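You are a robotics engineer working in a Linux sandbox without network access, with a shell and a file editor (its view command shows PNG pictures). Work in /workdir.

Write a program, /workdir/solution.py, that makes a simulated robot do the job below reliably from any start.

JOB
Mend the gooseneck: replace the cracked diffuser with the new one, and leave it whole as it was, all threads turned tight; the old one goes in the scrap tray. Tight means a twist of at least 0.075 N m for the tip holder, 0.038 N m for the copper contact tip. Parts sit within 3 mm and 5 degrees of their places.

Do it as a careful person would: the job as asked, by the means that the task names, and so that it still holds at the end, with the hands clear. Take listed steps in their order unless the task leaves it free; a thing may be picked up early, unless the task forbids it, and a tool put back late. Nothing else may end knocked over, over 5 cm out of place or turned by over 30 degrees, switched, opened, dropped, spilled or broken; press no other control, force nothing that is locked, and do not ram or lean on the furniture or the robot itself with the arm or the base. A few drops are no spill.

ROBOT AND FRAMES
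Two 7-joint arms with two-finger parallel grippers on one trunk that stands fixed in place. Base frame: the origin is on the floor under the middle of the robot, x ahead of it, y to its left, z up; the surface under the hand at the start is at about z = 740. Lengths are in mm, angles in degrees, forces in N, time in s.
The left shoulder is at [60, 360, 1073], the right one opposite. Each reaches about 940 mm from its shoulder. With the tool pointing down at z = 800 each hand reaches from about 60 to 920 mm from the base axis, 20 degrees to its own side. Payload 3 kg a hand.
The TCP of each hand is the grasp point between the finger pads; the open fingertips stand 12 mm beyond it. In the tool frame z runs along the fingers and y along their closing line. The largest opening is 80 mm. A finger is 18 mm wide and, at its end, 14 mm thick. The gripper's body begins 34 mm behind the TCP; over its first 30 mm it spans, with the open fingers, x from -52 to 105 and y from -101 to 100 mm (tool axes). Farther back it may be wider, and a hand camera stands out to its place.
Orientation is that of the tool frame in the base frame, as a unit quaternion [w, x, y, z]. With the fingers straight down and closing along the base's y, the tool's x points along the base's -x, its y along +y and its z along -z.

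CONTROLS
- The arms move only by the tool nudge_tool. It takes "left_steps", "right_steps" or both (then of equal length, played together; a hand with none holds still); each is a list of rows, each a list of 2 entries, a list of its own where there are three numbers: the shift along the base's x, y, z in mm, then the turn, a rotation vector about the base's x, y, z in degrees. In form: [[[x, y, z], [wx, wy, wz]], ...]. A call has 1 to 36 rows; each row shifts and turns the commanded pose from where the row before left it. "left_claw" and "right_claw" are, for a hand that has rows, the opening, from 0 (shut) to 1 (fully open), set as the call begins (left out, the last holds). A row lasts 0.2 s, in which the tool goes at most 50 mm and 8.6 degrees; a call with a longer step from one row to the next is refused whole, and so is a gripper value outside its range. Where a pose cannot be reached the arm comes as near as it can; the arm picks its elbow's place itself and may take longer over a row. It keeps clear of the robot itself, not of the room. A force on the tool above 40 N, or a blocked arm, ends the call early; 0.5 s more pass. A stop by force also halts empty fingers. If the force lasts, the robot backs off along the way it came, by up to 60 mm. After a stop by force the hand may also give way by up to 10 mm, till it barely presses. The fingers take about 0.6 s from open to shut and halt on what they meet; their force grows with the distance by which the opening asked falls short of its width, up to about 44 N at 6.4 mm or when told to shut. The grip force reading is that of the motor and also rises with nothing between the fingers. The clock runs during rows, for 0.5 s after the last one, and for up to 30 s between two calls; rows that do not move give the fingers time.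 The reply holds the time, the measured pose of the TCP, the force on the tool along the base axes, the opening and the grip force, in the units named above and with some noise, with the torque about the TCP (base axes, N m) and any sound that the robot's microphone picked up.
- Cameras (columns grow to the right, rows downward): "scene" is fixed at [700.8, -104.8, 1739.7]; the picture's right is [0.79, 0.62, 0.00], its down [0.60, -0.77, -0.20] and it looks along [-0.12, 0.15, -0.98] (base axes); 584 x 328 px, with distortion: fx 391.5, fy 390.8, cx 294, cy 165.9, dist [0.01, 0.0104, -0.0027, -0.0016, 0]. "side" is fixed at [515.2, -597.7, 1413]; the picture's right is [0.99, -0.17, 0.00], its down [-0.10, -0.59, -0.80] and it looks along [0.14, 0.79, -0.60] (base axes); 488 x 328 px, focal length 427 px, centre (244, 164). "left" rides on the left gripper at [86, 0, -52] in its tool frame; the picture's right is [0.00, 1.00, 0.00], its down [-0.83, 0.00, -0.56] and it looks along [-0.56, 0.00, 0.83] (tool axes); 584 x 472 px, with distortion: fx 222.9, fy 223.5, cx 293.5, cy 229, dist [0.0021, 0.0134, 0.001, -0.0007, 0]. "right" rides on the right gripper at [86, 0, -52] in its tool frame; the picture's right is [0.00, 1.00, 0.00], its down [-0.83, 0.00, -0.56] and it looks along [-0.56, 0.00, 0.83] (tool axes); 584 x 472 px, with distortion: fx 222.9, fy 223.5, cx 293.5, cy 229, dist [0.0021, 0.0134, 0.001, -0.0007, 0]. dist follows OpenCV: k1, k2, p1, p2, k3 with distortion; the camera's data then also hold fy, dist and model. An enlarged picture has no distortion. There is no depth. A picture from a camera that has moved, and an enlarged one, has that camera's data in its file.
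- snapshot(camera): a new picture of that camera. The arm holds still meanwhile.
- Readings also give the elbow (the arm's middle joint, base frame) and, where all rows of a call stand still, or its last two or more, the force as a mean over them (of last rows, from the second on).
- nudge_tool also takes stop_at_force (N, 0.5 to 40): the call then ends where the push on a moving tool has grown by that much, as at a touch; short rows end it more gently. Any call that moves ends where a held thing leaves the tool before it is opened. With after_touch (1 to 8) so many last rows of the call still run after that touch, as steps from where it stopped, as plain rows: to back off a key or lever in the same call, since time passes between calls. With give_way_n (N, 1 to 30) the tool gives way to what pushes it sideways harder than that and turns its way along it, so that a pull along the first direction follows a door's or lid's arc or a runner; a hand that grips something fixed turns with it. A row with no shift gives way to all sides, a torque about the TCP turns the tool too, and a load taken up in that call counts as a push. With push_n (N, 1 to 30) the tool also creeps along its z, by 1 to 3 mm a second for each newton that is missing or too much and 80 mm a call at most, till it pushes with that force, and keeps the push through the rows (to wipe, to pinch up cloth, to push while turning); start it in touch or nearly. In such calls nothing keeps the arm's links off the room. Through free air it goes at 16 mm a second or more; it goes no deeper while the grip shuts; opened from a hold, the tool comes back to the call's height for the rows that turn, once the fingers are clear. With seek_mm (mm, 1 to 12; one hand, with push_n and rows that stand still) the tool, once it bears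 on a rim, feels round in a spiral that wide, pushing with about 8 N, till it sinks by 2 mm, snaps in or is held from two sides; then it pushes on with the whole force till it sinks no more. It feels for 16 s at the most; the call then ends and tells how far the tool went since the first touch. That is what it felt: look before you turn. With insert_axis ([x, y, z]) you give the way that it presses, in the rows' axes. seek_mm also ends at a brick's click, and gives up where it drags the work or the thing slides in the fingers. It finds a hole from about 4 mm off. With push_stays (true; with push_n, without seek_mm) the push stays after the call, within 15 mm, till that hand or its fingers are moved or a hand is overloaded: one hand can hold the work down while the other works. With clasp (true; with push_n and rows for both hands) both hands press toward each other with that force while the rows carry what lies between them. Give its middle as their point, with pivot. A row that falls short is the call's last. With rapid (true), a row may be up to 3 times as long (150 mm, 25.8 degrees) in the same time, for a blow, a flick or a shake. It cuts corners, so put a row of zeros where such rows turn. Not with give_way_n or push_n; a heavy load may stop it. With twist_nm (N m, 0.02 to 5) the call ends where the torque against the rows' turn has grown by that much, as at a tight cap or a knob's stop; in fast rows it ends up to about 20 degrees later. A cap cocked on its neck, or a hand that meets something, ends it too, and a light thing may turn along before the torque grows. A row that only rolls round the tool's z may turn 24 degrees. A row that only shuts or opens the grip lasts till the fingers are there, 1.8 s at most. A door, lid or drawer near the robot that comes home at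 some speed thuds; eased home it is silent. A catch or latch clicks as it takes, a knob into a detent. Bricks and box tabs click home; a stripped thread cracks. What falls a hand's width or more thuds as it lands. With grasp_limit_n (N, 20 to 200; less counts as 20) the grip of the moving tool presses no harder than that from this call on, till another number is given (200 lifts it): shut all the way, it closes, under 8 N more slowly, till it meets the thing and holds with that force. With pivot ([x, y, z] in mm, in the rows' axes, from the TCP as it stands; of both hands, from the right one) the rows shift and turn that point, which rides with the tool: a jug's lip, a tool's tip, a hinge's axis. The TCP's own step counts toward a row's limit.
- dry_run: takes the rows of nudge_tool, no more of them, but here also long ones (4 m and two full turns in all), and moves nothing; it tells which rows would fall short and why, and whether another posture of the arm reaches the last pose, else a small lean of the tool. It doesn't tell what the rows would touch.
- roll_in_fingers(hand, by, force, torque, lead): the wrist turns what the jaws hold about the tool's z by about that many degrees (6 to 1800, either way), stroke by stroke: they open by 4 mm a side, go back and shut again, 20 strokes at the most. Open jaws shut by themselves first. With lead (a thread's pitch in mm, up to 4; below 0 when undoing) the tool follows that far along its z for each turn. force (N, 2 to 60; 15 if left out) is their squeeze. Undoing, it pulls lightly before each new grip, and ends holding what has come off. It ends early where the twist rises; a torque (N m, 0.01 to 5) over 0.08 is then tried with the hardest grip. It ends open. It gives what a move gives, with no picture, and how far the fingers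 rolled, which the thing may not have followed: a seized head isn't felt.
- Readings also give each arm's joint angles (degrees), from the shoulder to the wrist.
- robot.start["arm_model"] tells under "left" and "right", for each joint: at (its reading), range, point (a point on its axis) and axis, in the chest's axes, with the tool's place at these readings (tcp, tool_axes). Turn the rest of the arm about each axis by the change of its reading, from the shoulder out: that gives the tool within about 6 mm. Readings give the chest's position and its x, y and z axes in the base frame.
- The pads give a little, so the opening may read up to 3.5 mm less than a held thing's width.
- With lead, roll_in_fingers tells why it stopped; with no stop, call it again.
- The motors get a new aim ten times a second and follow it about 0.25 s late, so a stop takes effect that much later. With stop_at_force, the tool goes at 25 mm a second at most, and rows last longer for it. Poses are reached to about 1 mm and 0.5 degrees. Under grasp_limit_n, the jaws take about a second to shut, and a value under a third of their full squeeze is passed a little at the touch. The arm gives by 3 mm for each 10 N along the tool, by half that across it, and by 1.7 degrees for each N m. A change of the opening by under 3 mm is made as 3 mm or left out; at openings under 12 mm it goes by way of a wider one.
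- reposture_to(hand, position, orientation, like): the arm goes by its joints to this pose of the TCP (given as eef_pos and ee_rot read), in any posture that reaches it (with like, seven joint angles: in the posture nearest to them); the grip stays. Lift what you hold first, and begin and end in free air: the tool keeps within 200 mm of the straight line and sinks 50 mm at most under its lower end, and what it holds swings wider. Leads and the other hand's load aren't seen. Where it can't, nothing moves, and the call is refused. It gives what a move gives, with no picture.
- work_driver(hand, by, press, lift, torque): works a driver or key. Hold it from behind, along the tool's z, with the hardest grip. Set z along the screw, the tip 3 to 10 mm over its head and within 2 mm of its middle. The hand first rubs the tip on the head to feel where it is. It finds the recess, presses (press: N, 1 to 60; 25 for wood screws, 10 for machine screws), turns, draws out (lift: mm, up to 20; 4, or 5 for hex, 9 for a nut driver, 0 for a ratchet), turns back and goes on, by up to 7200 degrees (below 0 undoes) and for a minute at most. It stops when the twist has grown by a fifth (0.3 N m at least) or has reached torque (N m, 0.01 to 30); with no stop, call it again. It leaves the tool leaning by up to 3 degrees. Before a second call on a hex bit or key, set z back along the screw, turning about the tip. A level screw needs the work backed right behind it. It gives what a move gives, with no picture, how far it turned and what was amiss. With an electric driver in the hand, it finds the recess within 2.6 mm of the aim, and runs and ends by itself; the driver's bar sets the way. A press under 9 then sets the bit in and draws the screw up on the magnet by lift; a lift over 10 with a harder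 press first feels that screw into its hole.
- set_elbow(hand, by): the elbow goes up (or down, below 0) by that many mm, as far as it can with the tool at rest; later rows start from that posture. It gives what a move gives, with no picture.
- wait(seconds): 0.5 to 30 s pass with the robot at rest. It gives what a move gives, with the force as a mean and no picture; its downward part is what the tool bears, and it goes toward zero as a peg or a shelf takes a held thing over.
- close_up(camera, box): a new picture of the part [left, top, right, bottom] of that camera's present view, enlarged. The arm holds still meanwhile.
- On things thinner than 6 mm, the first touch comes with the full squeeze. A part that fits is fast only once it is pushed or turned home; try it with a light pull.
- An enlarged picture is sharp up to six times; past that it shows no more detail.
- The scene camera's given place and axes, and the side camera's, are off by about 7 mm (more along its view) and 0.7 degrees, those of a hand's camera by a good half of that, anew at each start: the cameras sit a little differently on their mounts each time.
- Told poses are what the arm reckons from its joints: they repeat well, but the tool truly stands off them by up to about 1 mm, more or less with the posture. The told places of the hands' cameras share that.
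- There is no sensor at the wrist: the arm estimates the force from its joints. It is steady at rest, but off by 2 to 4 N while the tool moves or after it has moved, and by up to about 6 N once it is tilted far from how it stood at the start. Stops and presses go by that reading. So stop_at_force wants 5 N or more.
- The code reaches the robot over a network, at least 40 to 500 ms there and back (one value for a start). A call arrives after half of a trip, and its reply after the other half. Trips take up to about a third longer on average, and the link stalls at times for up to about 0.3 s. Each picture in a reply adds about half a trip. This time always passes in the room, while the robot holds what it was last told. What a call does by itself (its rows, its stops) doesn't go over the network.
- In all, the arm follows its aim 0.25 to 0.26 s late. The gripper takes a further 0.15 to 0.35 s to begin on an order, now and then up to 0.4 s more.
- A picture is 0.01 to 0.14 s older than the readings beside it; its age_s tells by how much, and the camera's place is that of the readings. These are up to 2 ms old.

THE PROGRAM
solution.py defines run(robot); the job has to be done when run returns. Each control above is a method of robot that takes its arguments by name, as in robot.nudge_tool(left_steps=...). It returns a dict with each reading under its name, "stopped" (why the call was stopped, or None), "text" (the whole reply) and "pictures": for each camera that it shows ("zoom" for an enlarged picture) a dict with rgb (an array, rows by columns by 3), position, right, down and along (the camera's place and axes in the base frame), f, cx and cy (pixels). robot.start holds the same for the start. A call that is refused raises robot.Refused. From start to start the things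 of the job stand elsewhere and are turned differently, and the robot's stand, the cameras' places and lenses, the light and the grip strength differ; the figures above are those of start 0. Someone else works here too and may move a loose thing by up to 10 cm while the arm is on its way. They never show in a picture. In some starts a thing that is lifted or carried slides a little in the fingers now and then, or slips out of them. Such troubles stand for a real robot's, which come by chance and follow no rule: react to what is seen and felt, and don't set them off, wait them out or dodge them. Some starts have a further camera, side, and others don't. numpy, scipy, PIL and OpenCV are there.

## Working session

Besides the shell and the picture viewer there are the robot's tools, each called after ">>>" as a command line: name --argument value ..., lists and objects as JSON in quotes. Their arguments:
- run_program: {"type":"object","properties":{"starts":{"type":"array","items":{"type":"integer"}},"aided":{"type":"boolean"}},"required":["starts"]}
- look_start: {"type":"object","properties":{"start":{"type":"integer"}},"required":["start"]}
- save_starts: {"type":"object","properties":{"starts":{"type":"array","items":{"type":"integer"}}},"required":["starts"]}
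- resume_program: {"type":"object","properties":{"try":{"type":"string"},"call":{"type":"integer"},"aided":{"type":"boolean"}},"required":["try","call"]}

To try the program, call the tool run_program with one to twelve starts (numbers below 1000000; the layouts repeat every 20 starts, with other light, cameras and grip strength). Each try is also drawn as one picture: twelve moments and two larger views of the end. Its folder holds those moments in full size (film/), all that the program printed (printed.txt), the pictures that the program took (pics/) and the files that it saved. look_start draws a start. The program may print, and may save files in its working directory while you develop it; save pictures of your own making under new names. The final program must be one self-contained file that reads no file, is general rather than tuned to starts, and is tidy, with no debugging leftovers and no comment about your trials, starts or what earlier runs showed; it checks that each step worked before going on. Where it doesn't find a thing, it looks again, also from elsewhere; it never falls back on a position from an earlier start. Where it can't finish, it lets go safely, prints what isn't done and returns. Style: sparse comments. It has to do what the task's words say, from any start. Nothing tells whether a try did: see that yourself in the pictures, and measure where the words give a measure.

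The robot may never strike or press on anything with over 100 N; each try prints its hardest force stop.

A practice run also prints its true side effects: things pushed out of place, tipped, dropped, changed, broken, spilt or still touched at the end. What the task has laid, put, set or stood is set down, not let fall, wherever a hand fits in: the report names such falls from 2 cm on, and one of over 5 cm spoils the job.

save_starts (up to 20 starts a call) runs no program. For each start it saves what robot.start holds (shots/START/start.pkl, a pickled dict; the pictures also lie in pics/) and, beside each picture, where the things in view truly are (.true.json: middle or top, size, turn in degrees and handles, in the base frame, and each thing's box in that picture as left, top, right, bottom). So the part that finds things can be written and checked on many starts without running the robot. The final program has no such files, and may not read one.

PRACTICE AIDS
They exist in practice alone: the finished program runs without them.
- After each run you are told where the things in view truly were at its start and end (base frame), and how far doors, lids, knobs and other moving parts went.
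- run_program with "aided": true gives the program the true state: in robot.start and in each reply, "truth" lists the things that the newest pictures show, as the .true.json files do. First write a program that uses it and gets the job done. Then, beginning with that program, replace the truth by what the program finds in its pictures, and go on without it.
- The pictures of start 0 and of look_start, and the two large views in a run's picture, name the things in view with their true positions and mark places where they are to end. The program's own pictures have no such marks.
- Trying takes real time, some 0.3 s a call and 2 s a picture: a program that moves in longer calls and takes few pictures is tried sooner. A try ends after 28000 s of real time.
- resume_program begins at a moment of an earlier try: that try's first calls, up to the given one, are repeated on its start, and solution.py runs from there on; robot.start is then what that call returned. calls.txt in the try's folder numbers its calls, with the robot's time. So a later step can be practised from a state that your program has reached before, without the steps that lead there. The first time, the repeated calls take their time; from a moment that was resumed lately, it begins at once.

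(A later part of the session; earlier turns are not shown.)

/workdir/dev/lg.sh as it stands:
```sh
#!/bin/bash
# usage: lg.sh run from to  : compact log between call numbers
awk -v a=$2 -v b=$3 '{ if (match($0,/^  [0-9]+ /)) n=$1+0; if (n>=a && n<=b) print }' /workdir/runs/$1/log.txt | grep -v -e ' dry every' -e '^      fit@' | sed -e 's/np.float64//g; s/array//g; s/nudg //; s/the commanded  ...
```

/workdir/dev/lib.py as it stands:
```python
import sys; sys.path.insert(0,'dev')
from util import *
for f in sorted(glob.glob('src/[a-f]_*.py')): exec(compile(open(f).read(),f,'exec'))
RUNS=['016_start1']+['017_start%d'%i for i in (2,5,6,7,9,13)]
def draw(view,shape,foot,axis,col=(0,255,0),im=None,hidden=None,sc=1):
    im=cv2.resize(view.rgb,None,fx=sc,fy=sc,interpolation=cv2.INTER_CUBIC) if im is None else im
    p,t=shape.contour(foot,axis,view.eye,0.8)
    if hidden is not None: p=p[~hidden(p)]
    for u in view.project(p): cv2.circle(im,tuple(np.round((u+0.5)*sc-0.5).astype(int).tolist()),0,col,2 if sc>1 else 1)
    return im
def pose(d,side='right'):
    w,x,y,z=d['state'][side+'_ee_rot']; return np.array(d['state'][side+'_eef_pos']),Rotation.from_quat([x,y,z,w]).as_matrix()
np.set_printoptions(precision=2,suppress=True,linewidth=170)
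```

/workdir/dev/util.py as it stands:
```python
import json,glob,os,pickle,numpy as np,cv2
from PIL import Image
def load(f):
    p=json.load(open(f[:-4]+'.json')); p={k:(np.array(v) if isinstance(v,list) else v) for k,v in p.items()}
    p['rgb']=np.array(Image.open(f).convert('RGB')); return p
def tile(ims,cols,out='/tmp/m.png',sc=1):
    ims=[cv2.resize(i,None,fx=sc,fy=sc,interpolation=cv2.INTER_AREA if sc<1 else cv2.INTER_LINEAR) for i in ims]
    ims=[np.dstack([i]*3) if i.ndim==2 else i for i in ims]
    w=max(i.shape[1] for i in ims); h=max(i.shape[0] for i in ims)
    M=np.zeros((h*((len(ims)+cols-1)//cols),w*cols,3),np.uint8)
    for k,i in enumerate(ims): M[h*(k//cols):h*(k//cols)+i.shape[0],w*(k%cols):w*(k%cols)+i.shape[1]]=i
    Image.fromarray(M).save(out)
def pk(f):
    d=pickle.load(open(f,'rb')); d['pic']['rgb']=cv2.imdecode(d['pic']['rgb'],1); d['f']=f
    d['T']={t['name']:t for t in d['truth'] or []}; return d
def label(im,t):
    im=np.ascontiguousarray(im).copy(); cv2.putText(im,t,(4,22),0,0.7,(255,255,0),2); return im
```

```bash
cd /workdir; sed -n 400,770p src/f_job.py
```

```text
            ranges = [60 if thing.top > self.floor + 60 else 20 for thing in obstacles]
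            near = np.exp(-np.divide([thing.distance(at_height(point, self.floor)) for thing in obstacles], ranges)).sum()
            return near + np.exp(max(self.post[0] - 220 - point[0], abs(point[1] - self.post[1]) - 420) / 30)

        for forward in heading(np.arange(0, 360, 22.5)):
            gaps = np.minimum.accumulate([clearance(obstacles, core + by * forward) for by in range(0, 91, 5)])
            for length in (25, 50, 90):
                gain = 1 - crowding(part.middle + length * forward) / crowding(part.middle)
                if gain > 0.1 and gaps[length // 5] > min(gaps[0], shape.radius) - 3:
                    yield 0.1 * length - 100 * gain, length * forward

    def sweeps(self, hand, part):
        """Ways to bring the part into the open: dragged between the fingers, or pushed from behind with them shut."""
        shape, body = part.shape, part.obstacle()
        pushes = [] if self.on_post(part) else list(self.ways_out(part))
        for yaw, pitch in product(range(-210, 211, 15), (0, 15, 32, -25, -40, -52)):
            axes = attitude(yaw, pitch)
            middle = at_height(part.middle, self.skimming(part, axes) + 1)
            if not hand.reaches(middle, yaw, pitch):
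                continue
            skew = abs(part.axis @ axes[:, 1])
            opening = round(shape.length * skew + 2 * shape.radius * np.sqrt(max(0, 1 - skew ** 2)) + 9)
            for (cost, push), aside in product(pushes, (0, -1, 1)):
                cost += 0.3 * abs(pitch) + 15 * abs(aside)
                tcp = middle + 7 * aside * heading(yaw)
                if opening < 70 and body.distance(tcp + HAND_BODY @ axes.T).min() > 2:
                    yield Way(cost, tcp, yaw, pitch, opening, push)
                if yaw % 30 == 0:
                    forward, side = unit(push), unit(np.cross(UP, push))
                    tcp = middle + aside * side * max(7, 0.35 * shape.length * abs(side @ part.axis))
                    points = tcp + hand_points(0) @ axes.T
                    tcp -= forward * next(by for by in range(16, 400, 4) if body.distance(points - by * forward).min() > 4)
                    cost += 25 + 0.5 * abs(wrap(yaw - bearing(push), 90)) - 10 * abs(forward @ part.axis)
                    for lift in (0, PLATE):
                        yield Way(cost + 2 * lift, tcp + lift * UP, yaw, pitch, 0, push + 6 * forward)

    def sweep(self, hand, part, way):
        self.travel(hand, way.tcp, way.yaw, way.pitch, way.opening)
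        if hand.move(way.tcp, way.yaw, way.pitch, touch=8):
            raise Trouble(f"the fingers do not get down beside the {part.name}")
        hand.grip(0)
        hand.shift(way.push + 2 * UP, 5, touch=8)
        part.place(part.foot + at_height(hand.pos - way.tcp, 0), part.axis)
        part.misses = 0
        if way.opening:
            hand.grip(way.opening)
        else:
            hand.shift(-5 * unit(way.push))
        self.rise(hand)

    def approach(self, hand, part, way):
        """Hovers over the part for a close look. Returns where to grip, or None if that needs planning anew."""
        before, axis = part.middle, part.axis
        self.travel(hand, way.tcp, way.yaw, way.pitch, way.opening)
        hover = at_height(way.tcp, max(way.tcp[2] + 30, part.obstacle().top + 28))
        tight = not self.on_post(part) and self.room(hand, self.obstacles(part), way) < 12
        if hand.move(hover, way.yaw, way.pitch, touch=8 if tight else None):
            raise Trouble(f"the hand does not get down to the {part.name}")
        if self.on_post(part):
            if self.examine_post(hand, part):
                return at_height(hand.post, part.foot[2] + part.grip)
        else:
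            view = hand.zoom(before, part.shape.length / 2 + 18)
            if self.recognise(hand, view, part, *locate(view, part.shape, [(part.foot, axis)], 8, LOOSE)):
                if part is self.new and ends_mixed_up(view, part.foot, part.axis):
                    part.flip()
                if part.axis @ axis < 0.97 or apart(part.middle, before) > 6:
                    return None
                return way.tcp + np.clip(part.middle - before, [-6, -6, -0.5], [6, 6, 3])
            part.decoys.append(before)
        part.lose(before)
        self.failed_ways.append(self.way)
        return None

    def take(self, hand, part, tcp):
        mounted, opening = self.on_post(part), hand.width
        blocked = hand.move(tcp + 8 * UP, step=5, touch=8)
        if not blocked:
            hand.centre(np.zeros(3), tcp, 0.5)
            hand.shift(UP * (tcp[2] - hand.pos[2]), 4, touch=8)
            part.held = hand.local(part.foot) * [1, 0 if part.standing else 1, 1], part.axis @ hand.axes
            if mounted and part is self.holder:
                self.unscrew(hand)
            else:
                hand.grip(0)
        if blocked or not part.width - 7 < hand.width < max(part.shape.length, part.width) + 3:
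            hand.grip(opening)
            raise Trouble(f"the fingers missed the {part.name}")
        hand.holding, part.foot, part.misses, part.decoys = part, None, 0, []
        hand.shift(20 * UP, 4)
        clear = self.floor + (TIP_HEIGHT if part is self.nozzle else self.holder.entry) + part.grip + 8
        if mounted and hand.pos[2] < clear:
            hand.shift(UP * (clear - hand.pos[2]))
        self.rise(hand)

    def unscrew(self, hand):
        for force in (25, 25, 25, 45, 45):
            if "come off" in hand.roll(by=-1800, lead=-1, force=force)[1]:
                return
        raise Trouble("the tip holder does not come off")

    def fetch(self, part, hand, straight=False):
        """Ends with the part in this hand; a lying or far one is first stood where that hand can take it from above."""
        for _ in range(12):
            self.find(part, hand)
            means = (self.grasps, self.sweeps) if part.misses < 3 else (self.sweeps, self.grasps)
            for ways, taker in product(means, (hand, self.other(hand))):
                way = self.choose(taker, part, ways(taker, part))
                if way:
                    break
            else:
                part.decoys.append(part.middle)
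                raise Stuck(f"no hand can get at the {part.name}")
            part.misses += 1
            if way.push.any():
                self.sweep(taker, part, way)
                continue
            tcp = self.approach(taker, part, way)
            if tcp is not None:
                self.take(taker, part, tcp)
                if taker is hand and (part.held_straight or not straight):
                    return
                self.put_aside(taker, part, hand)
        raise Trouble(f"the {part.name} is not to be had straight in the fingers")

    def put_down(self, hand, part, spot):
        """Sets the held part down by touch; returns False if the hand has no room there."""
        self.inspect(hand, part)
        foot, axis = part.held
        _, pitch, height = part.resting(foot, axis, part is not self.old)
        ways, outward, away = [], heading(hand.azimuth(spot)), heading(bearing(spot - self.post))
        for yaw in YAWS:
            axes = attitude(yaw, pitch)
            tcp = at_height(spot - axes @ (foot + axis * part.shape.length / 2), spot[2] + height)
            # A hand leans best sideways with its wrist away from the post, now or when it takes a lying part again.
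            lean = axes @ axis - axes[:, 2]
            cost = 40 * abs(outward @ lean + 0.2) - 15 * away @ lean + 0.05 * abs(yaw - hand.azimuth(spot)) * (abs(pitch) < 20)
            ways.append(Way(cost, tcp, yaw, pitch, min(80, hand.width + 18)))
        way = self.choose(hand, part, ways)
        if not way:
            return False
        _, tcp, yaw, pitch, opening, _ = way
        self.travel(hand, tcp, yaw, pitch)
        hand.move(at_height(tcp, max(tcp[2] + 18, spot[2] + part.shape.length + 30)), yaw, pitch)
        if not hand.shift(tcp - 8 * UP - hand.pos, 3, touch=6) or hand.pos[2] > tcp[2] + 12:
            self.rise(hand)
            return False
        part.flats = yaw if part is self.holder and hand.width < 14.6 and abs(pitch) < 5 else None
        part.place(hand.world(foot), hand.axes @ axis)
        hand.grip(opening)
        hand.shift(25 * UP, 6)
        self.rise(hand)
        return True

    def free_spots(self, part, hands):
        """Places on the bench well away from everything and from the bench's edge, near the gooseneck."""
        spots = at_height(self.post, self.floor) + block((-200, 100), (-400, 200), (0, 0), 25)
        costs = 0.2 * apart(spots, self.post + [-60, -60, 0]) + 0.3 * np.maximum(0, self.post[0] - 100 - spots[:, 0])
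        for obstacle in self.obstacles(part):
            tall = obstacle.top > self.floor + 60
            costs += np.maximum(0, 110 + 40 * tall + 50 * (part is self.nozzle) - obstacle.distance(spots))
        for spot in spots[np.argsort(costs)]:
            reached = all(330 < apart(spot, hand.shoulder) < 730 for hand in hands)
            if reached and all(apart(spot, bad) > 60 for bad in self.bad_spots):
                yield spot

    def put_aside(self, hand, part, taker=None):
        clear = None
        for _, spot in zip(range(6), self.free_spots(part, (hand, taker or hand))):
            self.travel(hand, spot, 10 * round(hand.azimuth(spot) / 10))
            if Plan(hand.look(), self.floor).plain(spot, 50):
                clear = spot
                if self.put_down(hand, part, spot):
                    if not self.examine(hand, part, part.middle):
                        self.find(part, hand)
                    return
            self.bad_spots.append(spot)
        self.bad_spots = []
        self.let_go(hand, part, next(self.free_spots(part, [hand])) if clear is None else clear)
        self.find(part, hand)

    def let_go(self, hand, part, spot):
        """Lowers the part until it bears, however it sits in the fingers."""
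        self.travel(hand, spot, hand.azimuth(spot))
        hand.shift(UP * (self.floor + 8 - hand.pos[2]), 5, touch=6)
        hand.grip(min(80, hand.width + 18))
        part.lose(spot)
        self.rise(hand)

    # The steps

    def take_off(self, part):
        self.find(part, self.main)
        if self.on_post(part):
            self.fetch(part, self.main)
            self.put_aside(self.main, part)

    def tray_hand(self):
        return min(self.hands, key=lambda hand: apart(self.tray.centre, hand.shoulder))

    def in_tray(self, part):
        hand = self.tray_hand()
        self.measure_tray(hand)
        self.find(part, hand)
        return self.tray.room(part.middle) > 0

    def scrap(self, part):
        hand = self.tray_hand()
        try:
            self.fetch(part, hand)
        except Stuck:
            if self.in_tray(part):
                return
            raise
        self.measure_tray(hand)
        if not self.put_down(hand, part, at_height(self.tray.centre, self.floor + Tray.BOTTOM)):
            raise Trouble("the hand does not get into the tray")
        if not self.in_tray(part):
            raise Trouble(f"the {part.name} is not in the tray")

    def check_scrap(self, part):
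        if not self.in_tray(part):
            self.scrap(part)

    def offer(self, hand, part, yaw):
        """Lowers the held part onto the post until it bears, and returns how high its foot then stands."""
        self.travel(hand, hand.post, yaw)
        over = TIP_HEIGHT + 9 if part is self.nozzle else self.holder.entry + 10
        probes = [np.zeros(3)] * 4 + [radius * heading(a + 45 * radius) for radius in (0.8, 1.5) for a in (0, 180, 90, 270)]
        for stage, probe in enumerate(probes):
            if not self.inspect(hand, part):
                raise Trouble(f"the {part.name} is not to be made out in the fingers")
            if not part.held_straight:
                raise Trouble(f"the {part.name} has shifted in the fingers")
            foot, axis = part.held
            pitch = righting_pitch(axis)
            if stage == 0 or abs(pitch - hand.pitch) > 1.5:
                height = self.floor + over if stage == 0 else hand.world(foot)[2]
                hand.move(at_height(hand.post, height) - attitude(yaw, pitch) @ foot, yaw, pitch, step=10, touch=8)
            if stage == 0:
                continue
            hand.centre(foot, hand.post + probe)
            goal = part.entry + 2.5 if stage == 1 else part.seat - 3
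            touched = hand.shift(UP * (self.floor + goal - hand.world(foot)[2]), 3, touch=7)
            height = hand.world(foot)[2] - self.floor
            if stage > 1 and height < part.entry - (0 if part is self.holder else 8):
                return height
            if touched:
                hand.shift(3 * UP)
        raise Trouble(f"the {part.name} does not go onto the post")

    def seated(self, part):
        return self.on_post(part) and part.foot[2] < self.floor + part.seat + 1.3

    def let_go_and_check(self, hand, part):
        part.lose(self.post)
        hand.grip(part.width + 24)
        hand.shift(UP * (self.floor + part.seat + part.shape.length + 30 - hand.pos[2]))
        if not (self.examine_post(hand, part) and self.seated(part)):
            raise Trouble(f"the {part.name} is not in its seat")

    def fit_diffuser(self, part):
        if part.foot is None:
            self.find(part, self.main)
        if not self.seated(part):
            self.fetch(part, self.main, straight=True)
            self.offer(self.main, part, 180 * self.main.sign * (righting_pitch(part.held[1]) < -5))
            self.let_go_and_check(self.main, part)

    def tighten(self, hand, force, torque, turns):
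        rolled = 0.0
        while rolled < 360 * turns:
            angle, why = hand.roll(by=min(1800, 360 * turns), lead=1, force=force, torque=torque)
            rolled += max(angle, 30)
            if "torque asked for" in why:
                return
        raise Trouble("the thread does not come tight")

    def fit_holder(self, part):
        hand = self.main
        self.fetch(part, hand, straight=True)
        self.offer(hand, part, 180 * hand.sign)
        hand.move(hand.pos - 1.5 * UP, 0, 0)
        hand.holding = None
        part.lose(self.post)
        self.tighten(hand, 25, HOLDER_TORQUE, 6)
        self.let_go_and_check(hand, part)

    def tighten_tip(self, part):
        hand = self.main
        self.travel(hand, hand.post, 0, opening=26)
        hand.move(at_height(hand.post, self.floor + TIP_HEIGHT + 16), 0, 0)
        hand.centre(np.zeros(3), hand.post)
        hand.shift(UP * (self.floor + TIP_HEIGHT - 9.5 - hand.pos[2]), 5, touch=8)
        self.tighten(hand, 45, TIP_TORQUE, 2)
        self.let_go_and_check(hand, part)

    def fit_nozzle(self, part):
        hand = self.main
        self.fetch(part, hand, straight=True)
        height = self.offer(hand, part, 0)
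        hand.shift(UP * (part.seat - 12 - height), 2, touch=24)
        self.let_go_and_check(hand, part)

    def regroup(self):
        """Ends with both hands empty and up."""
        for hand, _ in product(self.hands, range(4)):
            if self.way is not None:
                self.failed_ways.append(self.way)
                self.way = None
            try:
                if not hand.holding and hand.pos[2] < self.cruise(hand) - 5 and hand.width > 4:
                    hand.grip(min(80, hand.width + 8))
                self.rise(hand)
                if hand.holding:
                    self.put_aside(hand, hand.holding)
                    self.way = None
            except (Trouble, self.robot.Refused) as trouble:
                print(trouble)

    def attempt(self, step, subject):
        for _ in range(10):
            try:
                step(subject)
                return True
            except (Trouble, self.robot.Refused) as trouble:
                print(trouble)
                self.regroup()
                if isinstance(trouble, Lost):
                    break
        return False

    def steps(self):
        return [("look over the bench", lambda _: self.survey(), None),
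                ("measure the gooseneck", lambda _: self.calibrate(self.main), None),
                ("measure it with the other hand", lambda _: self.calibrate(self.helper), None),
                ("measure the scrap tray", lambda _: self.measure_tray(self.tray_hand()), None),
                ("take off the nozzle", self.take_off, self.nozzle),
                ("unscrew the tip holder", self.take_off, self.holder),
                ("put the cracked diffuser in the scrap tray", self.scrap, self.old),
                ("fit the new diffuser", self.fit_diffuser, self.new),
                ("screw the tip holder tight", self.fit_holder, self.holder),
                ("tighten the contact tip", self.tighten_tip, self.holder),
                ("push the nozzle home", self.fit_nozzle, self.nozzle),
                ("see that the cracked diffuser is still in the tray", self.check_scrap, self.old)]

    def mend(self, steps):
        undone = []
        for index, (words, step, subject) in enumerate(steps):
            if not self.attempt(step, subject):
                undone.append(words)
                if subject is not self.old or self.on_post(self.old):
                    undone += [words for words, _, _ in steps[index + 1:]]
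                    break
        for hand in self.hands:
            self.attempt(self.withdraw, hand)
        print("Not done: " + "; ".join(undone) + "." if undone else "The gooseneck is mended.")


def run(robot):
    job = Job(robot)
    job.mend(job.steps())
```

```bash
cd /workdir; dev/lg.sh 030_start50 80 135 200; cat dev/spy2.py dev/drop.py
```

```text
 80 t243 r _claw=1.0 [526.9, -221.8, 1005.4] y16.4 p-0.0 F[0.6, -0.7, 2.3] w79.9 g0 
 REC tip holder True 0.89  foot_h 0.6 TRUE [547.0, -217.0, 749.0] tilt 0
=== STEP 81 ['put the cracked diffuser in the scrap tray']
 82 t246 r [419.6, -479.9, 1130.8] y0.5 p0.2 F[0.3, 1.5, -1.0] w79.9 g0 
 WAY left cracked diffuser ((0.81), ([ 660.12, -159.45, 871.9 ]), 0, 0, 42.8, ([0., 0., 0.]))
 84 t250 l _claw=0.53 [656.8, -155.3, 1005.7] y-0.1 p-0.2 F[-0.7, 0.9, 0.0] w42.8 g0 
 85 t252 l [660.0, -159.8, 907.0] y-0.1 p0.2 F[-0.3, 0.2, 1.1] w42.8 g0 
 REC cracked diffuser True 0.91  foot_h 114.7 TRUE [660.0, -160.0, 867.0] tilt 0
 87 t254 l force=8.0 [659.1, -159.6, 879.6] y-0.1 p0.2 F[0.5, 0.1, 2.5] w42.8 g0 
 88 t255 l [658.4, -159.7, 879.6] y-0.1 p0.3 F[1.0, 0.0, 1.6] w42.8 g0 
 89 t256 l force=8.0 [657.7, -159.3, 870.5] y-0.1 p0.2 F[0.3, -0.1, 2.7] w42.8 g0 
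 90 t258 l _claw=0.0 [657.8, -159.5, 870.8] y-0.1 p0.2 F[0.6, -0.8, 2.7] w18.4 g43 
 91 t260 l [658.0, -159.6, 890.7] y-0.1 p0.2 F[-0.7, -0.4, -0.5] w18.4 g44 
 92 t261 l [658.3, -159.6, 910.9] y-0.1 p0.2 F[-1.1, -0.1, -1.0] w18.4 g43 
 93 t262 l [658.2, -159.8, 930.8] y-0.1 p-0.0 F[-0.9, 1.3, 1.2] w18.4 g43 
 94 t263 l [679.1, -43.0, 963.1] y0.2 p0.2 F[-0.3, 0.9, 0.6] w18.4 g43 
@@ DROP cracked diffuser [ 18.98 116.45 222.7 ]
 95 t265 l _claw=0.3 [699.4, 72.3, 995.9] y0.2 p0.3 F[-0.8, -0.3, 0.8] w24.5 g0 heard: thud
!!! the cracked diffuser slipped out of the fingers
 96 t268 l _claw=0.41 [699.8, 72.1, 995.7] y0.2 p0.3 F[-0.9, -0.1, 1.0] w32.4 g0 
 97 t268 l [699.8, 72.4, 1005.5] y0.2 p0.2 F[-0.8, 0.1, -0.7] w32.4 g0 
 98 t271 wait r conds=2.0 [419.9, -480.3, 1130.5] y-0.1 p0.2 F[-0.2, 0.1, -0.7] w79.9 g0 
 99 t273 l _claw=1.0 [680.4, 80.3, 1100.2] y-24.2 p-0.1 F[0.3, 0.5, -0.2] w79.6 g0 
 REC cracked diffuser False 0.58  foot_h 9.5 TRUE [664.0, 21.0, 749.0] tilt 90
 REC cracked diffuser False 0.66  foot_h 9.0 TRUE [664.0, 21.0, 749.0] tilt 90
 REC cracked diffuser False 0.65  foot_h 9.5 TRUE [664.0, 21.0, 749.0] tilt 90
 REC cracked diffuser False 0.49  foot_h 10.1 TRUE [664.0, 21.0, 749.0] tilt 90
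 REC cracked diffuser False 0.68  foot_h 8.9 TRUE [664.0, 21.0, 749.0] tilt 90
 REC cracked diffuser False 0.56  foot_h 9.2 TRUE [664.0, 21.0, 749.0] tilt 90
 REC cracked diffuser False 0.63  foot_h 14.1 TRUE [664.0, 21.0, 749.0] tilt 90
 REC cracked diffuser True 0.77  foot_h 13.5 TRUE [664.0, 21.0, 749.0] tilt 90
 110 t279 l _claw=1.0 [659.7, 58.0, 1005.9] y-26.8 p0.1 F[1.0, 0.1, 1.7] w79.6 g0 
 REC cracked diffuser True 0.76  foot_h 10.0 TRUE [664.0, 21.0, 749.0] tilt 90
 WAY left cracked diffuser None
 WAY right cracked diffuser None
 WAY left cracked diffuser None
 WAY right cracked diffuser None
 112 t311 l [706.3, 111.4, 1005.0] y0.1 p-0.2 F[-0.9, -1.5, 1.4] w79.6 g0 
 TRAY [676.5 109.5 0. ] 90.0
 114 t313 l _claw=1.0 [689.1, 56.9, 1004.7] y-25.7 p-0.1 F[0.0, 1.5, 1.0] w79.6 g0 
 REC cracked diffuser True 0.75  foot_h 12.7 TRUE [664.0, 21.0, 749.0] tilt 90
=== STEP 115 ['fit the new diffuser']
 116 t317 l [420.5, 480.1, 1131.2] y-0.2 p0.3 F[0.3, -0.6, 0.1] w79.6 g0 
 117 t320 r _claw=1.0 [609.9, -249.2, 1004.5] y10.7 p-0.2 F[-0.1, -1.2, 1.0] w79.9 g0 
 REC new diffuser True 0.92  foot_h -0.8 TRUE [637.0, -243.0, 752.0] tilt 0
 WAY right new diffuser ((2.45), ([ 637.34, -242.36, 755.63]), 40, 0, 42.8, ([0., 0., 0.]))
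 120 t322 r _claw=0.53 [638.0, -243.2, 1005.5] y40.3 p-0.3 F[-0.1, -2.9, 2.1] w42.8 g0 
 121 t324 r [637.0, -241.9, 791.1] y40.2 p0.3 F[-0.9, 0.5, 0.7] w42.8 g0 
 REC new diffuser True 0.93  foot_h -0.5 TRUE [637.0, -243.0, 752.0] tilt 0
 ENDS False cos 0.72 bore 0.95 chamfer 0.30 TRUE [637.0, -243.0, 752.0] tilt 0
 123 t327 r force=8.0 [638.3, -242.7, 764.3] y40.2 p0.3 F[1.2, 1.8, -0.9] w42.8 g0 
 124 t328 r force=8.0 [638.1, -242.6, 755.8] y40.2 p0.3 F[0.8, 0.2, 0.9] w42.8 g0 
 125 t330 r _claw=0.0 [638.1, -242.6, 755.7] y39.8 p0.4 F[1.1, 0.3, 0.4] w18.4 g43 
 126 t331 r [638.2, -242.5, 775.3] y39.8 p0.4 F[-1.7, -0.9, -2.8] w18.4 g43 
 127 t333 r [637.4, -242.9, 853.4] y39.8 p0.3 F[-0.3, 1.2, 0.9] w18.4 g44 
@@ DROP new diffuser [-22.72 -83.45 113. ]
 128 t334 r _claw=0.3 [638.0, -243.3, 931.6] y39.8 p0.3 F[0.7, 0.6, -0.6] w24.5 g0 heard: thud
!!! the new diffuser slipped out of the fingers
 129 t335 r _claw=0.41 [638.3, -242.5, 931.9] y39.8 p0.4 F[1.2, 0.6, -0.2] w32.4 g0 
 130 t336 r [637.7, -242.9, 1005.2] y39.8 p0.4 F[0.1, 2.5, -1.4] w32.4 g0 
 131 t339 wait r conds=2.0 [637.7, -242.6, 1005.2] y39.8 p0.4 F[-1.0, 2.5, -1.3] w32.4 g0 
 132 t341 r _claw=1.0 [618.6, -246.4, 1100.8] y11.6 p-0.3 F[-1.0, -0.8, -0.9] w79.9 g0 
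 REC new diffuser True 0.88  foot_h -0.9 TRUE [640.0, -243.0, 752.0] tilt 0
 135 t343 r _claw=1.0 [620.3, -246.6, 1005.0] y11.6 p0.3 F[-0.3, 0.0, 0.1] w79.9 g0 
 REC new diffuser True 0.91  foot_h -0.9 TRUE [640.0, -243.0, 752.0] tilt 0


import pickle as _pk, time as _time, os as _os, traceback as _tb, builtins as _bi
np.set_printoptions(precision=2, suppress=True, linewidth=200)
_LOG = open('log.txt', 'a', buffering=1)
def LOG(*a): _bi.print(*a, file=_LOG)
def print(*a): LOG("!!!", *a); ("slipped" in str(a[0])) or _bi.print(f"[{SPY.n}]", *a)
SPY = None
class Spy:
    def __init__(s, robot, n=0):
        global SPY; SPY = s
        s._r = robot; s.start = robot.start; s.Refused = robot.Refused; s.n = n; s.truth = {}; s.last = robot.start; s.job = None; s.hook = None; s.pic = None
        s.note(robot.start); _os.makedirs('d', exist_ok=True); _os.makedirs('st', exist_ok=True)
    def note(s, r):
        for t in r.get('truth') or []: s.truth[t['name']] = t
    def __getattr__(s, name):
        def f(**k):
            if s.hook: s.hook(name, k)
            r = getattr(s._r, name)(**k); s.n += 1; s.note(r)
            if name == 'dry_run': LOG(f'  {s.n} dry', r['text'][:200].replace('\n', ' | '))
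            elif 'left_eef_pos' in r:
                s.last = r
                h = 'left' if ('left_steps' in k or k.get('hand') == 'left') else 'right'
                q = r[h + '_ee_rot']; R = Rotation.from_quat([q[1], q[2], q[3], q[0]]).as_matrix(); yaw = bearing(R[:, 1]) - 90
                ex = [l for l in r['text'].split('\n') if not l.startswith(('left_', 'right_', 'clock', 'chest', 'strokes', 'stops so far', 'truth')) and 'joints allow' not in l]
                ex = ' | '.join(ex).replace("the commanded pose now lies on the row's line, as far along as the tool got", '').replace('the force on the tool changed by as much as was asked', 'TOUCH')
                LOG(f"  {s.n} t{r['clock']:.0f} {name[:4]} {h[0]}", ' '.join(f'{a[-5:]}={round(float(b), 2)}' for a, b in k.items() if 'steps' not in a and a != 'hand'), r[h + '_eef_pos'],
                    f"y{wrap(yaw):.1f} p{np.degrees(np.arctan2(R[:,2] @ heading(yaw), -R[2,2])):.1f} F{r[h+'_force']} w{r[h+'_grip_width']} g{r[h+'_gripper_force']:.0f}", ex)
            for c, p in r['pictures'].items():
                p = dict(p); p['rgb'] = cv2.imencode('.png', p['rgb'])[1]
                s.pic = dict(pic=p, cam=k.get('camera'), truth=r.get('truth'), state={a: b for a, b in s.last.items() if a not in ('pictures', 'arm_model', 'truth', 'text')}, fits=[])
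                s.picfile = f'd/{s.n:03d}_{c}.pk'; s.save()
            return r
        return f
    def save(s): _pk.dump(s.pic, open(s.picfile, 'wb'))

def _wrap(obj, name, after=None, before=None):
    old = obj[name] if isinstance(obj, dict) else getattr(obj, name)
    def new(*a, **k):
        if before: before(*a, **k)
        r = old(*a, **k)
        if after: after(r, *a, **k)
        return r
    if isinstance(obj, dict): obj[name] = new
    else: setattr(obj, name, new)
_TN = {'nozzle': 'copper gas nozzle'}
def _tr(part):
    t = SPY.truth.get(_TN.get(part.name, part.name)); return f" TRUE {t['centre']} tilt {t['tilt']}" if t else ''
def _shape(s): return [k for k in ('NOZZLE', 'HOLDER', 'DIFFUSER', 'NOZZLE_MOUTH') if globals()[k] is s][0]
def _loc(r, view, shape, *a, **k):
    SPY.pic['fits'].append((_shape(shape), r, view.eye, view.axes)); SPY.save(); LOG(f'      fit@{SPY.n}', _shape(shape), r[0], r[1], f'{r[2]:.2f}')
_wrap(globals(), 'locate', _loc)
def _rec(r, job, hand, view, part, foot, axis, share, *a):
    tint = 0
    if share > 0.4:
        o = view.project(part.shape.contour(foot, axis, view.eye)[0]); m = cv2.fillConvexPoly(np.zeros(view.size[::-1], np.uint8), cv2.convexHull(o.astype(np.int32)), 1)
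        tint = np.median(view.tones[m > 0], 0) - hand.table_tones
    LOG('      REC', part.name, r, f'{share:.2f}', 'tint', tint, 'foot_h %.1f' % (foot[2] - job.floor), _tr(part))
_wrap(Job, 'recognise', _rec)
_wrap(Job, 'inspect', lambda r, job, hand, part: LOG('      HELD', part.name, r, part.held[0], 'lean %.1f' % righting_pitch(part.held[1]), 'foot-post', hand.world(part.held[0]) - at_height(hand.post, job.floor), _tr(part)))
_wrap(Job, 'choose', lambda r, job, hand, part, ways: LOG('      WAY', hand.side, part.name, r and tuple(r)))
_wrap(Job, 'calibrate', lambda r, job, hand: LOG('      CAL', hand.side, hand.post, hand.mount, 'floor %.2f' % job.floor))
_wrap(Job, 'survey', lambda r, job: LOG('      SURVEY', job.post, job.tray.centre, job.leaflet and (job.leaflet.centre, job.leaflet.yaw)))
_wrap(Job, 'offer', lambda r, job, hand, part, yaw: LOG('      OFFER', part.name, r))
def _ud(r, view, foot, axis):
    middle = foot + axis * DIFFUSER.length / 2; ray = unit(view.eye - middle); out = axis * np.sign(axis @ ray)
    face, _, bore = refine(view, BORE, middle + out * DIFFUSER.length / 2, out, slides(across(ray), 0.3) + slides([ray], 1), reaches=(6, 3))
    LOG('      ENDS', r, 'cos %.2f bore %.2f chamfer %.2f' % (out @ ray, bore, refine(view, CHAMFER, face + 0.5 * out, out, slides(across(ray), 0.02), reaches=(3,))[2]), _tr(SPY.job.new))
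_wrap(globals(), 'ends_mixed_up', _ud)
_wrap(Job, 'measure_tray', lambda r, job, hand: LOG('      TRAY', job.tray.centre, job.tray.yaw))
def _dump(job, step, subject):
    names = [w for w, s, u in job.steps() if s == step and u is subject]
    LOG('=== STEP', SPY.n, names or step.__name__)
    st = dict(job={k: getattr(job, k) for k in ('floor', 'post', 'bad_spots')}, tray=job.tray and (job.tray.centre, job.tray.yaw), leaflet=job.leaflet and (job.leaflet.centre, job.leaflet.yaw),
              hands=[{k: getattr(h, k) for k in ('mount', 'post', 'table_tones')} for h in job.hands], parts=[{k: getattr(p, k) for k in ('foot', 'axis', 'last_seen', 'flats')} for p in job.parts], start=START)
    _pk.dump(st, open(f'st/{SPY.n:03d}.pk', 'wb'))
_wrap(Job, 'attempt', before=_dump)
START = None
def make_job(robot, resume=None):
    global START
    if resume is None:
        START = {k: robot.start[k] for k in ('chest position', 'arm_model')}; START['pictures'] = {c: robot.start['pictures'][c] for c in ('left', 'right')}
        START['first'] = {k: v for k, v in robot.start.items() if k not in ('pictures', 'truth')}
        job = Job(Spy(robot))
    else:
        st = _pk.load(open(f'/workdir/runs/{resume[0]}/st/{resume[1]:03d}.pk', 'rb')); START = st['start']
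        spy = Spy(robot, resume[1]); now = robot.start; spy.start = dict(START['first'], pictures=START['pictures'])
        job = Job(spy); job.__dict__.update(st['job']); job.tray = Tray(*st['tray']); job.leaflet = st['leaflet'] and Leaflet(*st['leaflet'])
        if 'left_eef_pos' not in now: now = spy.wait(seconds=0.5)
        for h, s in zip(job.hands, st['hands']): h.__dict__.update(s); h.note(now)
        for p, s in zip(job.parts, st['parts']): p.__dict__.update(s)
    SPY.job = job
    return job
def guarded(job, steps):
    try: job.mend(steps)
    except Exception as e: LOG(_tb.format_exc()); print('CRASH', repr(e)[:100])
def run(robot):
    job = make_job(robot); guarded(job, job.steps())
import random as _rnd
_play, _take = Hand.play, Job.take
LEFT = None
def _taking(job, hand, part, tcp):
    global LEFT
    LEFT = RNG.uniform(30, 260) if DROPS[part.name] < 2 and sum(DROPS.values()) < 5 and RNG.random() < PDROP else None
    return _take(job, hand, part, tcp)
def _dropping(hand, rows, opening=None, touch=None):
    global LEFT
    job, part = SPY.job, hand.holding
    if part and LEFT is not None and touch is None and opening is None:
        gone = np.cumsum([np.linalg.norm(r[0]) for r in rows])
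        if gone[-1] > LEFT:
            k = int(np.argmax(gone > LEFT)); LEFT = None; DROPS[part.name] += 1
            if k: _play(hand, rows[:k])
            hand.holding = None; LOG('@@ DROP', part.name, hand.pos - at_height(job.post, job.floor))
            _play(hand, rows[k:k + 3], opening=hand.width + 6); part.lose(hand.pos)
            raise Trouble(f"the {part.name} slipped out of the fingers")
        LEFT -= gone[-1]
    return _play(hand, rows, opening, touch)
Hand.play, Job.take = _dropping, _taking
PDROP = 0.55
def run(robot):
    global RNG, DROPS
    RNG = _rnd.Random(int(robot.start['pictures']['left']['rgb'].sum())); job = make_job(robot); DROPS = {p.name: 0 for p in job.parts}; guarded(job, job.steps())
```

```bash
cd /workdir; cat dev/show.py; grep -n -A3 -E '^  (99|110|114) ' runs/030_start50/log.txt | cut -c1-200; ls runs/030_start50/d | sed -n '15,50p' | tr '\n' ' '; grep -E 'fit@(10|11)' runs/030_start50/log.txt
```

```text
exec(open('dev/lib.py').read())
ims=[]
for a in sys.argv[3:]:
    r,ns=a.split(':')
    for n in ns.split(','):
        for f in glob.glob(f'runs/{r}/d/{int(n):03d}_*.pk'):
            d=pk(f); v=View(d['pic']); im=np.clip(v.rgb.astype(float)*min(2.5,110/np.median(v.rgb)),0,255).astype(np.uint8); t=''
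            for sh,(foot,axis,share),eye,axes in d['fits']:
                v.eye,v.axes=eye,axes; im=draw(v,globals()[sh],foot,axis,im=im); t+=f' {sh[:3]} {share:.2f}'
            ims.append(label(im,f'{r[-2:]}:{n}'+t))
tile(ims,int(sys.argv[1]),sc=float(sys.argv[2]))
122:  99 t273 nudg l _claw=1.0 [680.4, 80.3, 1100.2] y-24.2 p-0.1 F[0.3, 0.5, -0.2] w79.6 g0 
123-      fit@101 DIFFUSER [1048.5   349.93  749.9 ] [ 0.02  1.   -0.03] 0.58
124-      REC cracked diffuser False 0.58 tint [-0.11  0.13  0.18] foot_h 9.5  TRUE [664.0, 21.0, 749.0] tilt 90
125-      fit@102 DIFFUSER [ 632.87 -242.74  739.31] [ 0.   -0.02  1.  ] 0.86
--
140:  110 t279 nudg l _claw=1.0 [659.7, 58.0, 1005.9] y-26.8 p0.1 F[1.0, 0.1, 1.7] w79.6 g0 
141-      fit@111 DIFFUSER [706.78  60.32 750.38] [ 0.01 -0.98  0.17] 0.76
142-      REC cracked diffuser True 0.76 tint [-0.75  1.47  0.1 ] foot_h 10.0  TRUE [664.0, 21.0, 749.0] tilt 90
143-      WAY left cracked diffuser None
--
149:  114 t313 nudg l _claw=1.0 [689.1, 56.9, 1004.7] y-25.7 p-0.1 F[0.0, 1.5, 1.0] w79.6 g0 
150-      fit@115 DIFFUSER [711.08  36.87 753.09] [-0.01  0.99 -0.17] 0.75
151-      REC cracked diffuser True 0.75 tint [-0.85  1.38  0.04] foot_h 12.7  TRUE [664.0, 21.0, 749.0] tilt 90
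152-=== STEP 115 ['fit the new diffuser']
036_left.pk 041_zoom.pk 049_right.pk 050_zoom.pk 058_zoom.pk 062_zoom.pk 078_right.pk 079_zoom.pk 081_zoom.pk 086_zoom.pk 100_left.pk 101_zoom.pk 102_zoom.pk 103_zoom.pk 104_zoom.pk 105_zoom.pk 106_zoom.pk 107_zoom.pk 108_zoom.pk 109_zoom.pk 111_zoom.pk 113_left.pk 115_zoom.pk 118_zoom.pk 122_zoom.pk 133_right.pk 134_zoom.pk 136_zoom.pk 138_zoom.pk 142_zoom.pk 154_right.pk 155_zoom.pk 157_zoom.pk 159_zoom.pk 163_zoom.pk 170_zoom.pk       fit@10 NOZZLE_MOUTH [ 650.82 -161.43  930.63] [0. 0. 1.] 0.90
      fit@101 DIFFUSER [1048.5   349.93  749.9 ] [ 0.02  1.   -0.03] 0.58
      fit@102 DIFFUSER [ 632.87 -242.74  739.31] [ 0.   -0.02  1.  ] 0.86
      fit@103 DIFFUSER [1012.51  380.59  749.38] [ 0.58 -0.81  0.01] 0.66
      fit@104 DIFFUSER [1125.46  517.06  749.85] [ 0.6  -0.8  -0.02] 0.65
      fit@105 DIFFUSER [713.13 467.89 750.52] [-1.    0.04 -0.03] 0.49
      fit@106 DIFFUSER [889.13 503.61 749.34] [-0.8   0.6   0.01] 0.68
      fit@107 DIFFUSER [953.51 534.14 749.61] [ 0.77 -0.64  0.01] 0.56
      fit@108 DIFFUSER [709.72 112.44 754.5 ] [ 0.04  1.   -0.01] 0.63
      fit@109 DIFFUSER [688.58  48.76 753.93] [-1.    0.01  0.01] 0.77
      fit@111 DIFFUSER [706.78  60.32 750.38] [ 0.01 -0.98  0.17] 0.76
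      fit@115 DIFFUSER [711.08  36.87 753.09] [-0.01  0.99 -0.17] 0.75
      fit@118 DIFFUSER [ 637.32 -242.34  739.63] [ 0. -0.  1.] 0.92
```

```bash
cd /workdir; python dev/show.py 3 0.8 030_start50:100,109,111,113,115,108
```

```text
(no output)
```

View /tmp/m.png

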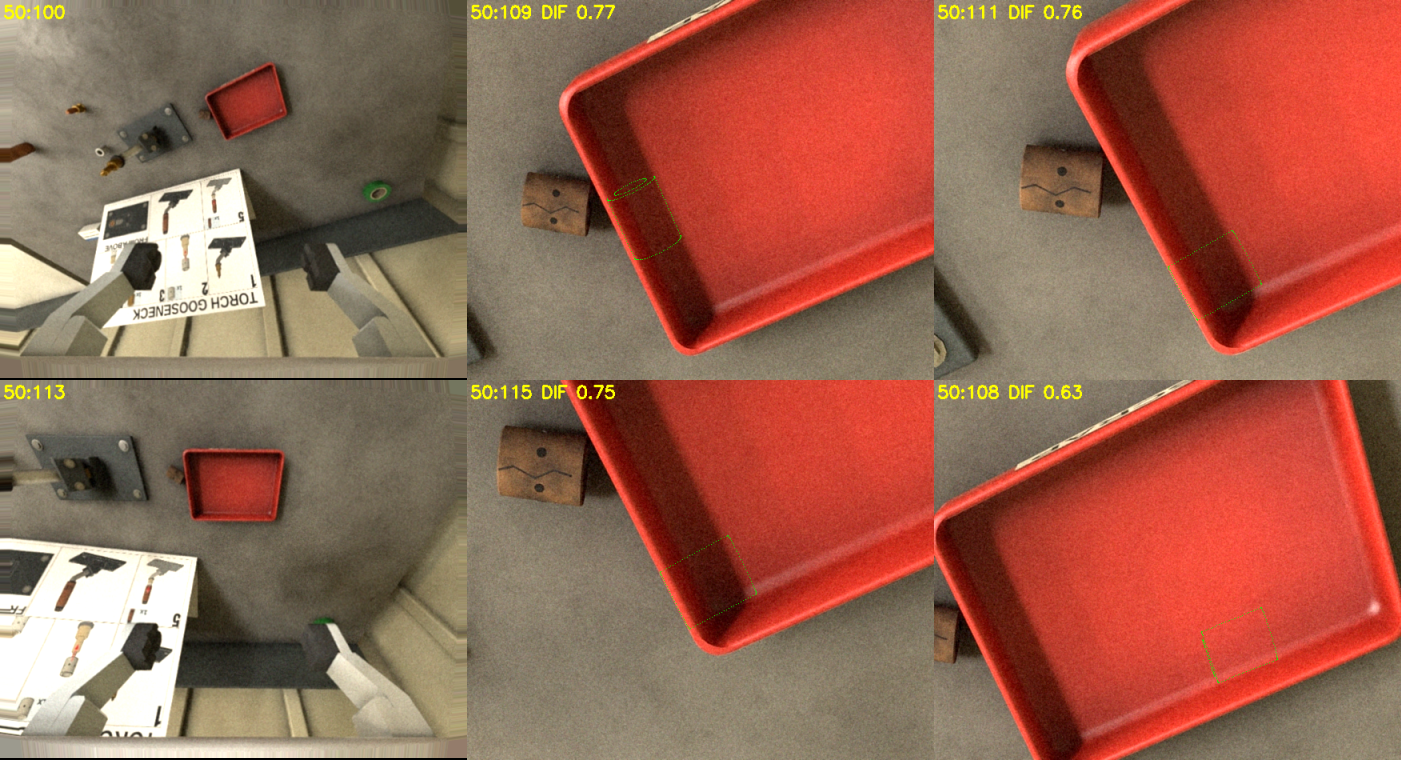

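```bash
cd /workdir; cat dev/recstat.py; cat dev/lib.py; dev/lg.sh 030_start59 149 330 200 | grep -v -e 'REC.*False' -e zoom | cut -c1-170 | awk 'NR<30 || /REC|WAY|!!!|STEP/' | head -90
```

```text
import re,glob,sys,numpy as np
L={'NOZZLE':84,'HOLDER':41,'DIFFUSER':23.5}
num=lambda s:np.array([float(x) for x in re.findall(r'-?\d+\.?\d*',s)])
rows=[]
for f in sorted(sum([glob.glob(f'runs/{p}_*/log.txt') for p in sys.argv[1:]],[])):
    z=0
    for l in open(f):
        m=re.match(r'  (\d+) t\d+ .*?\[([^\]]*)\]',l)
        if m: z=num(m[2])[2]
        m=re.match(r'\s+fit@(\d+) (\w+) \[([^\]]*)\] \[([^\]]*)\] ([\d.]+)',l)
        if m: fit=m
        m=re.match(r'\s+REC (.*?) (True|False) ([\d.]+) tint (.*?) foot_h (\S+)\s+TRUE \[([^\]]*)\]',l)
        if m:
            foot,ax=num(fit[3]),num(fit[4]); c=foot+ax*(9 if fit[2]=='HOLDER' else L[fit[2]]/2); e=np.linalg.norm(c-num(m[6]))
            rows.append((m[1],e<16,float(m[3]),z,m[2],f[5:-8],fit[1],m[4],round(e,1),float(m[5])))
for name in sorted({r[0] for r in rows}):
    for ok in (True,False):
        rr=[r for r in rows if r[0]==name and r[1]==ok]
        print(name,'true' if ok else 'false',len(rr),np.histogram([r[2] for r in rr],[0,.4,.5,.6,.65,.7,.75,.8,.85,.9,1.01])[0])
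print('low true'); 
for r in sorted([r for r in rows if r[1] and r[2]<0.83],key=lambda r:r[2])[:40]: print(r)
print('high false')
for r in sorted([r for r in rows if not r[1] and r[2]>0.6],key=lambda r:-r[2])[:14]: print(r)
import sys; sys.path.insert(0,'dev')
from util import *
for f in sorted(glob.glob('src/[a-f]_*.py')): exec(compile(open(f).read(),f,'exec'))
RUNS=['016_start1']+['017_start%d'%i for i in (2,5,6,7,9,13)]
def draw(view,shape,foot,axis,col=(0,255,0),im=None,hidden=None,sc=1):
    im=cv2.resize(view.rgb,None,fx=sc,fy=sc,interpolation=cv2.INTER_CUBIC) if im is None else im
    p,t=shape.contour(foot,axis,view.eye,0.8)
    if hidden is not None: p=p[~hidden(p)]
    for u in view.project(p): cv2.circle(im,tuple(np.round((u+0.5)*sc-0.5).astype(int).tolist()),0,col,2 if sc>1 else 1)
    return im
def pose(d,side='right'):
    w,x,y,z=d['state'][side+'_ee_rot']; return np.array(d['state'][side+'_eef_pos']),Rotation.from_quat([x,y,z,w]).as_matrix()
np.set_printoptions(precision=2,suppress=True,linewidth=170)
 149 t286 l _claw=1.0 [464.5, 51.5, 1100.6] y-37.3 p0.3 F[3.2, 0.0, 3.2] w79.9 g0 
 REC cracked diffuser True 0.84  foot_h 16.3 TRUE [667.0, 30.0, 757.0] tilt 90
 152 t289 l _claw=1.0 [648.8, 39.0, 1007.1] y-28.6 p-0.1 F[-0.4, -0.6, 2.0] w79.9 g0 
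 WAY left cracked diffuser None
 WAY right cracked diffuser None
 WAY left cracked diffuser None
 WAY right cracked diffuser None
 154 t312 l [711.0, 309.2, 1005.4] y0.2 p0.0 F[0.7, -0.1, 0.4] w79.9 g0 
 TRAY [681. 309. 0.] 90.0
 156 t314 l _claw=1.0 [649.3, 39.7, 1004.9] y-28.8 p0.2 F[-0.1, -0.6, 1.7] w79.9 g0 
 158 t317 wait r conds=2.0 [419.1, -479.9, 1131.0] y0.2 p0.1 F[-0.7, 1.1, 2.5] w79.7 g0 
 159 t320 l [420.6, 480.2, 1132.1] y0.1 p-0.0 F[0.6, -2.2, 0.7] w79.9 g0 
 160 t324 r _claw=1.0 [659.8, 39.4, 1006.1] y-0.5 p-0.3 F[-0.2, 1.5, 0.8] w79.7 g0 
 162 t328 r [420.3, -479.9, 1130.8] y0.1 p0.3 F[0.2, 1.7, 1.8] w79.7 g0 
 163 t331 l _claw=1.0 [649.1, 40.1, 1100.3] y-28.7 p-0.2 F[-1.2, 0.0, 0.5] w79.9 g0 
 175 t336 l _claw=1.0 [470.2, 42.2, 1101.0] y-37.4 p-0.0 F[0.9, -1.0, -0.3] w79.9 g0 
 REC cracked diffuser True 0.84  foot_h 16.2 TRUE [667.0, 30.0, 757.0] tilt 90
 179 t339 l _claw=1.0 [649.6, 39.4, 1006.1] y-29.0 p-0.0 F[0.3, 0.0, 1.4] w79.9 g0 
!!! no hand can get at the cracked diffuser
 181 t340 l _claw=1.0 [649.5, 39.6, 1006.0] y-28.5 p0.1 F[0.0, 0.1, 1.7] w79.9 g0 
 183 t343 wait r conds=2.0 [420.2, -480.1, 1130.8] y0.0 p0.2 F[1.0, 1.1, 1.9] w79.7 g0 
 184 t346 l [419.8, 479.6, 1130.2] y0.0 p0.0 F[1.8, -2.4, -1.1] w79.9 g0 
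 185 t350 r _claw=1.0 [660.0, 39.6, 1006.2] y-0.0 p0.1 F[0.9, 0.3, 1.7] w79.7 g0 
 187 t354 r [420.4, -480.2, 1131.6] y0.1 p0.0 F[2.4, 3.2, 0.3] w79.7 g0 
 188 t357 l _claw=1.0 [649.2, 39.5, 1101.1] y-28.2 p-0.1 F[1.2, 0.3, -0.3] w79.9 g0 
 198 t361 l _claw=1.0 [470.9, 42.0, 1101.2] y-37.9 p0.4 F[-0.5, 0.2, 1.4] w79.9 g0 
 REC cracked diffuser True 0.86  foot_h 16.3 TRUE [667.0, 30.0, 757.0] tilt 90
 201 t364 l _claw=1.0 [649.7, 39.2, 1005.6] y-28.4 p-0.5 F[-2.3, -0.4, 0.4] w79.9 g0 
 WAY left cracked diffuser None
 WAY right cracked diffuser None
 WAY left cracked diffuser None
 WAY right cracked diffuser None
 REC cracked diffuser True 0.87  foot_h 9.5 TRUE [667.0, 30.0, 757.0] tilt 90
!!! no hand can get at the cracked diffuser
```

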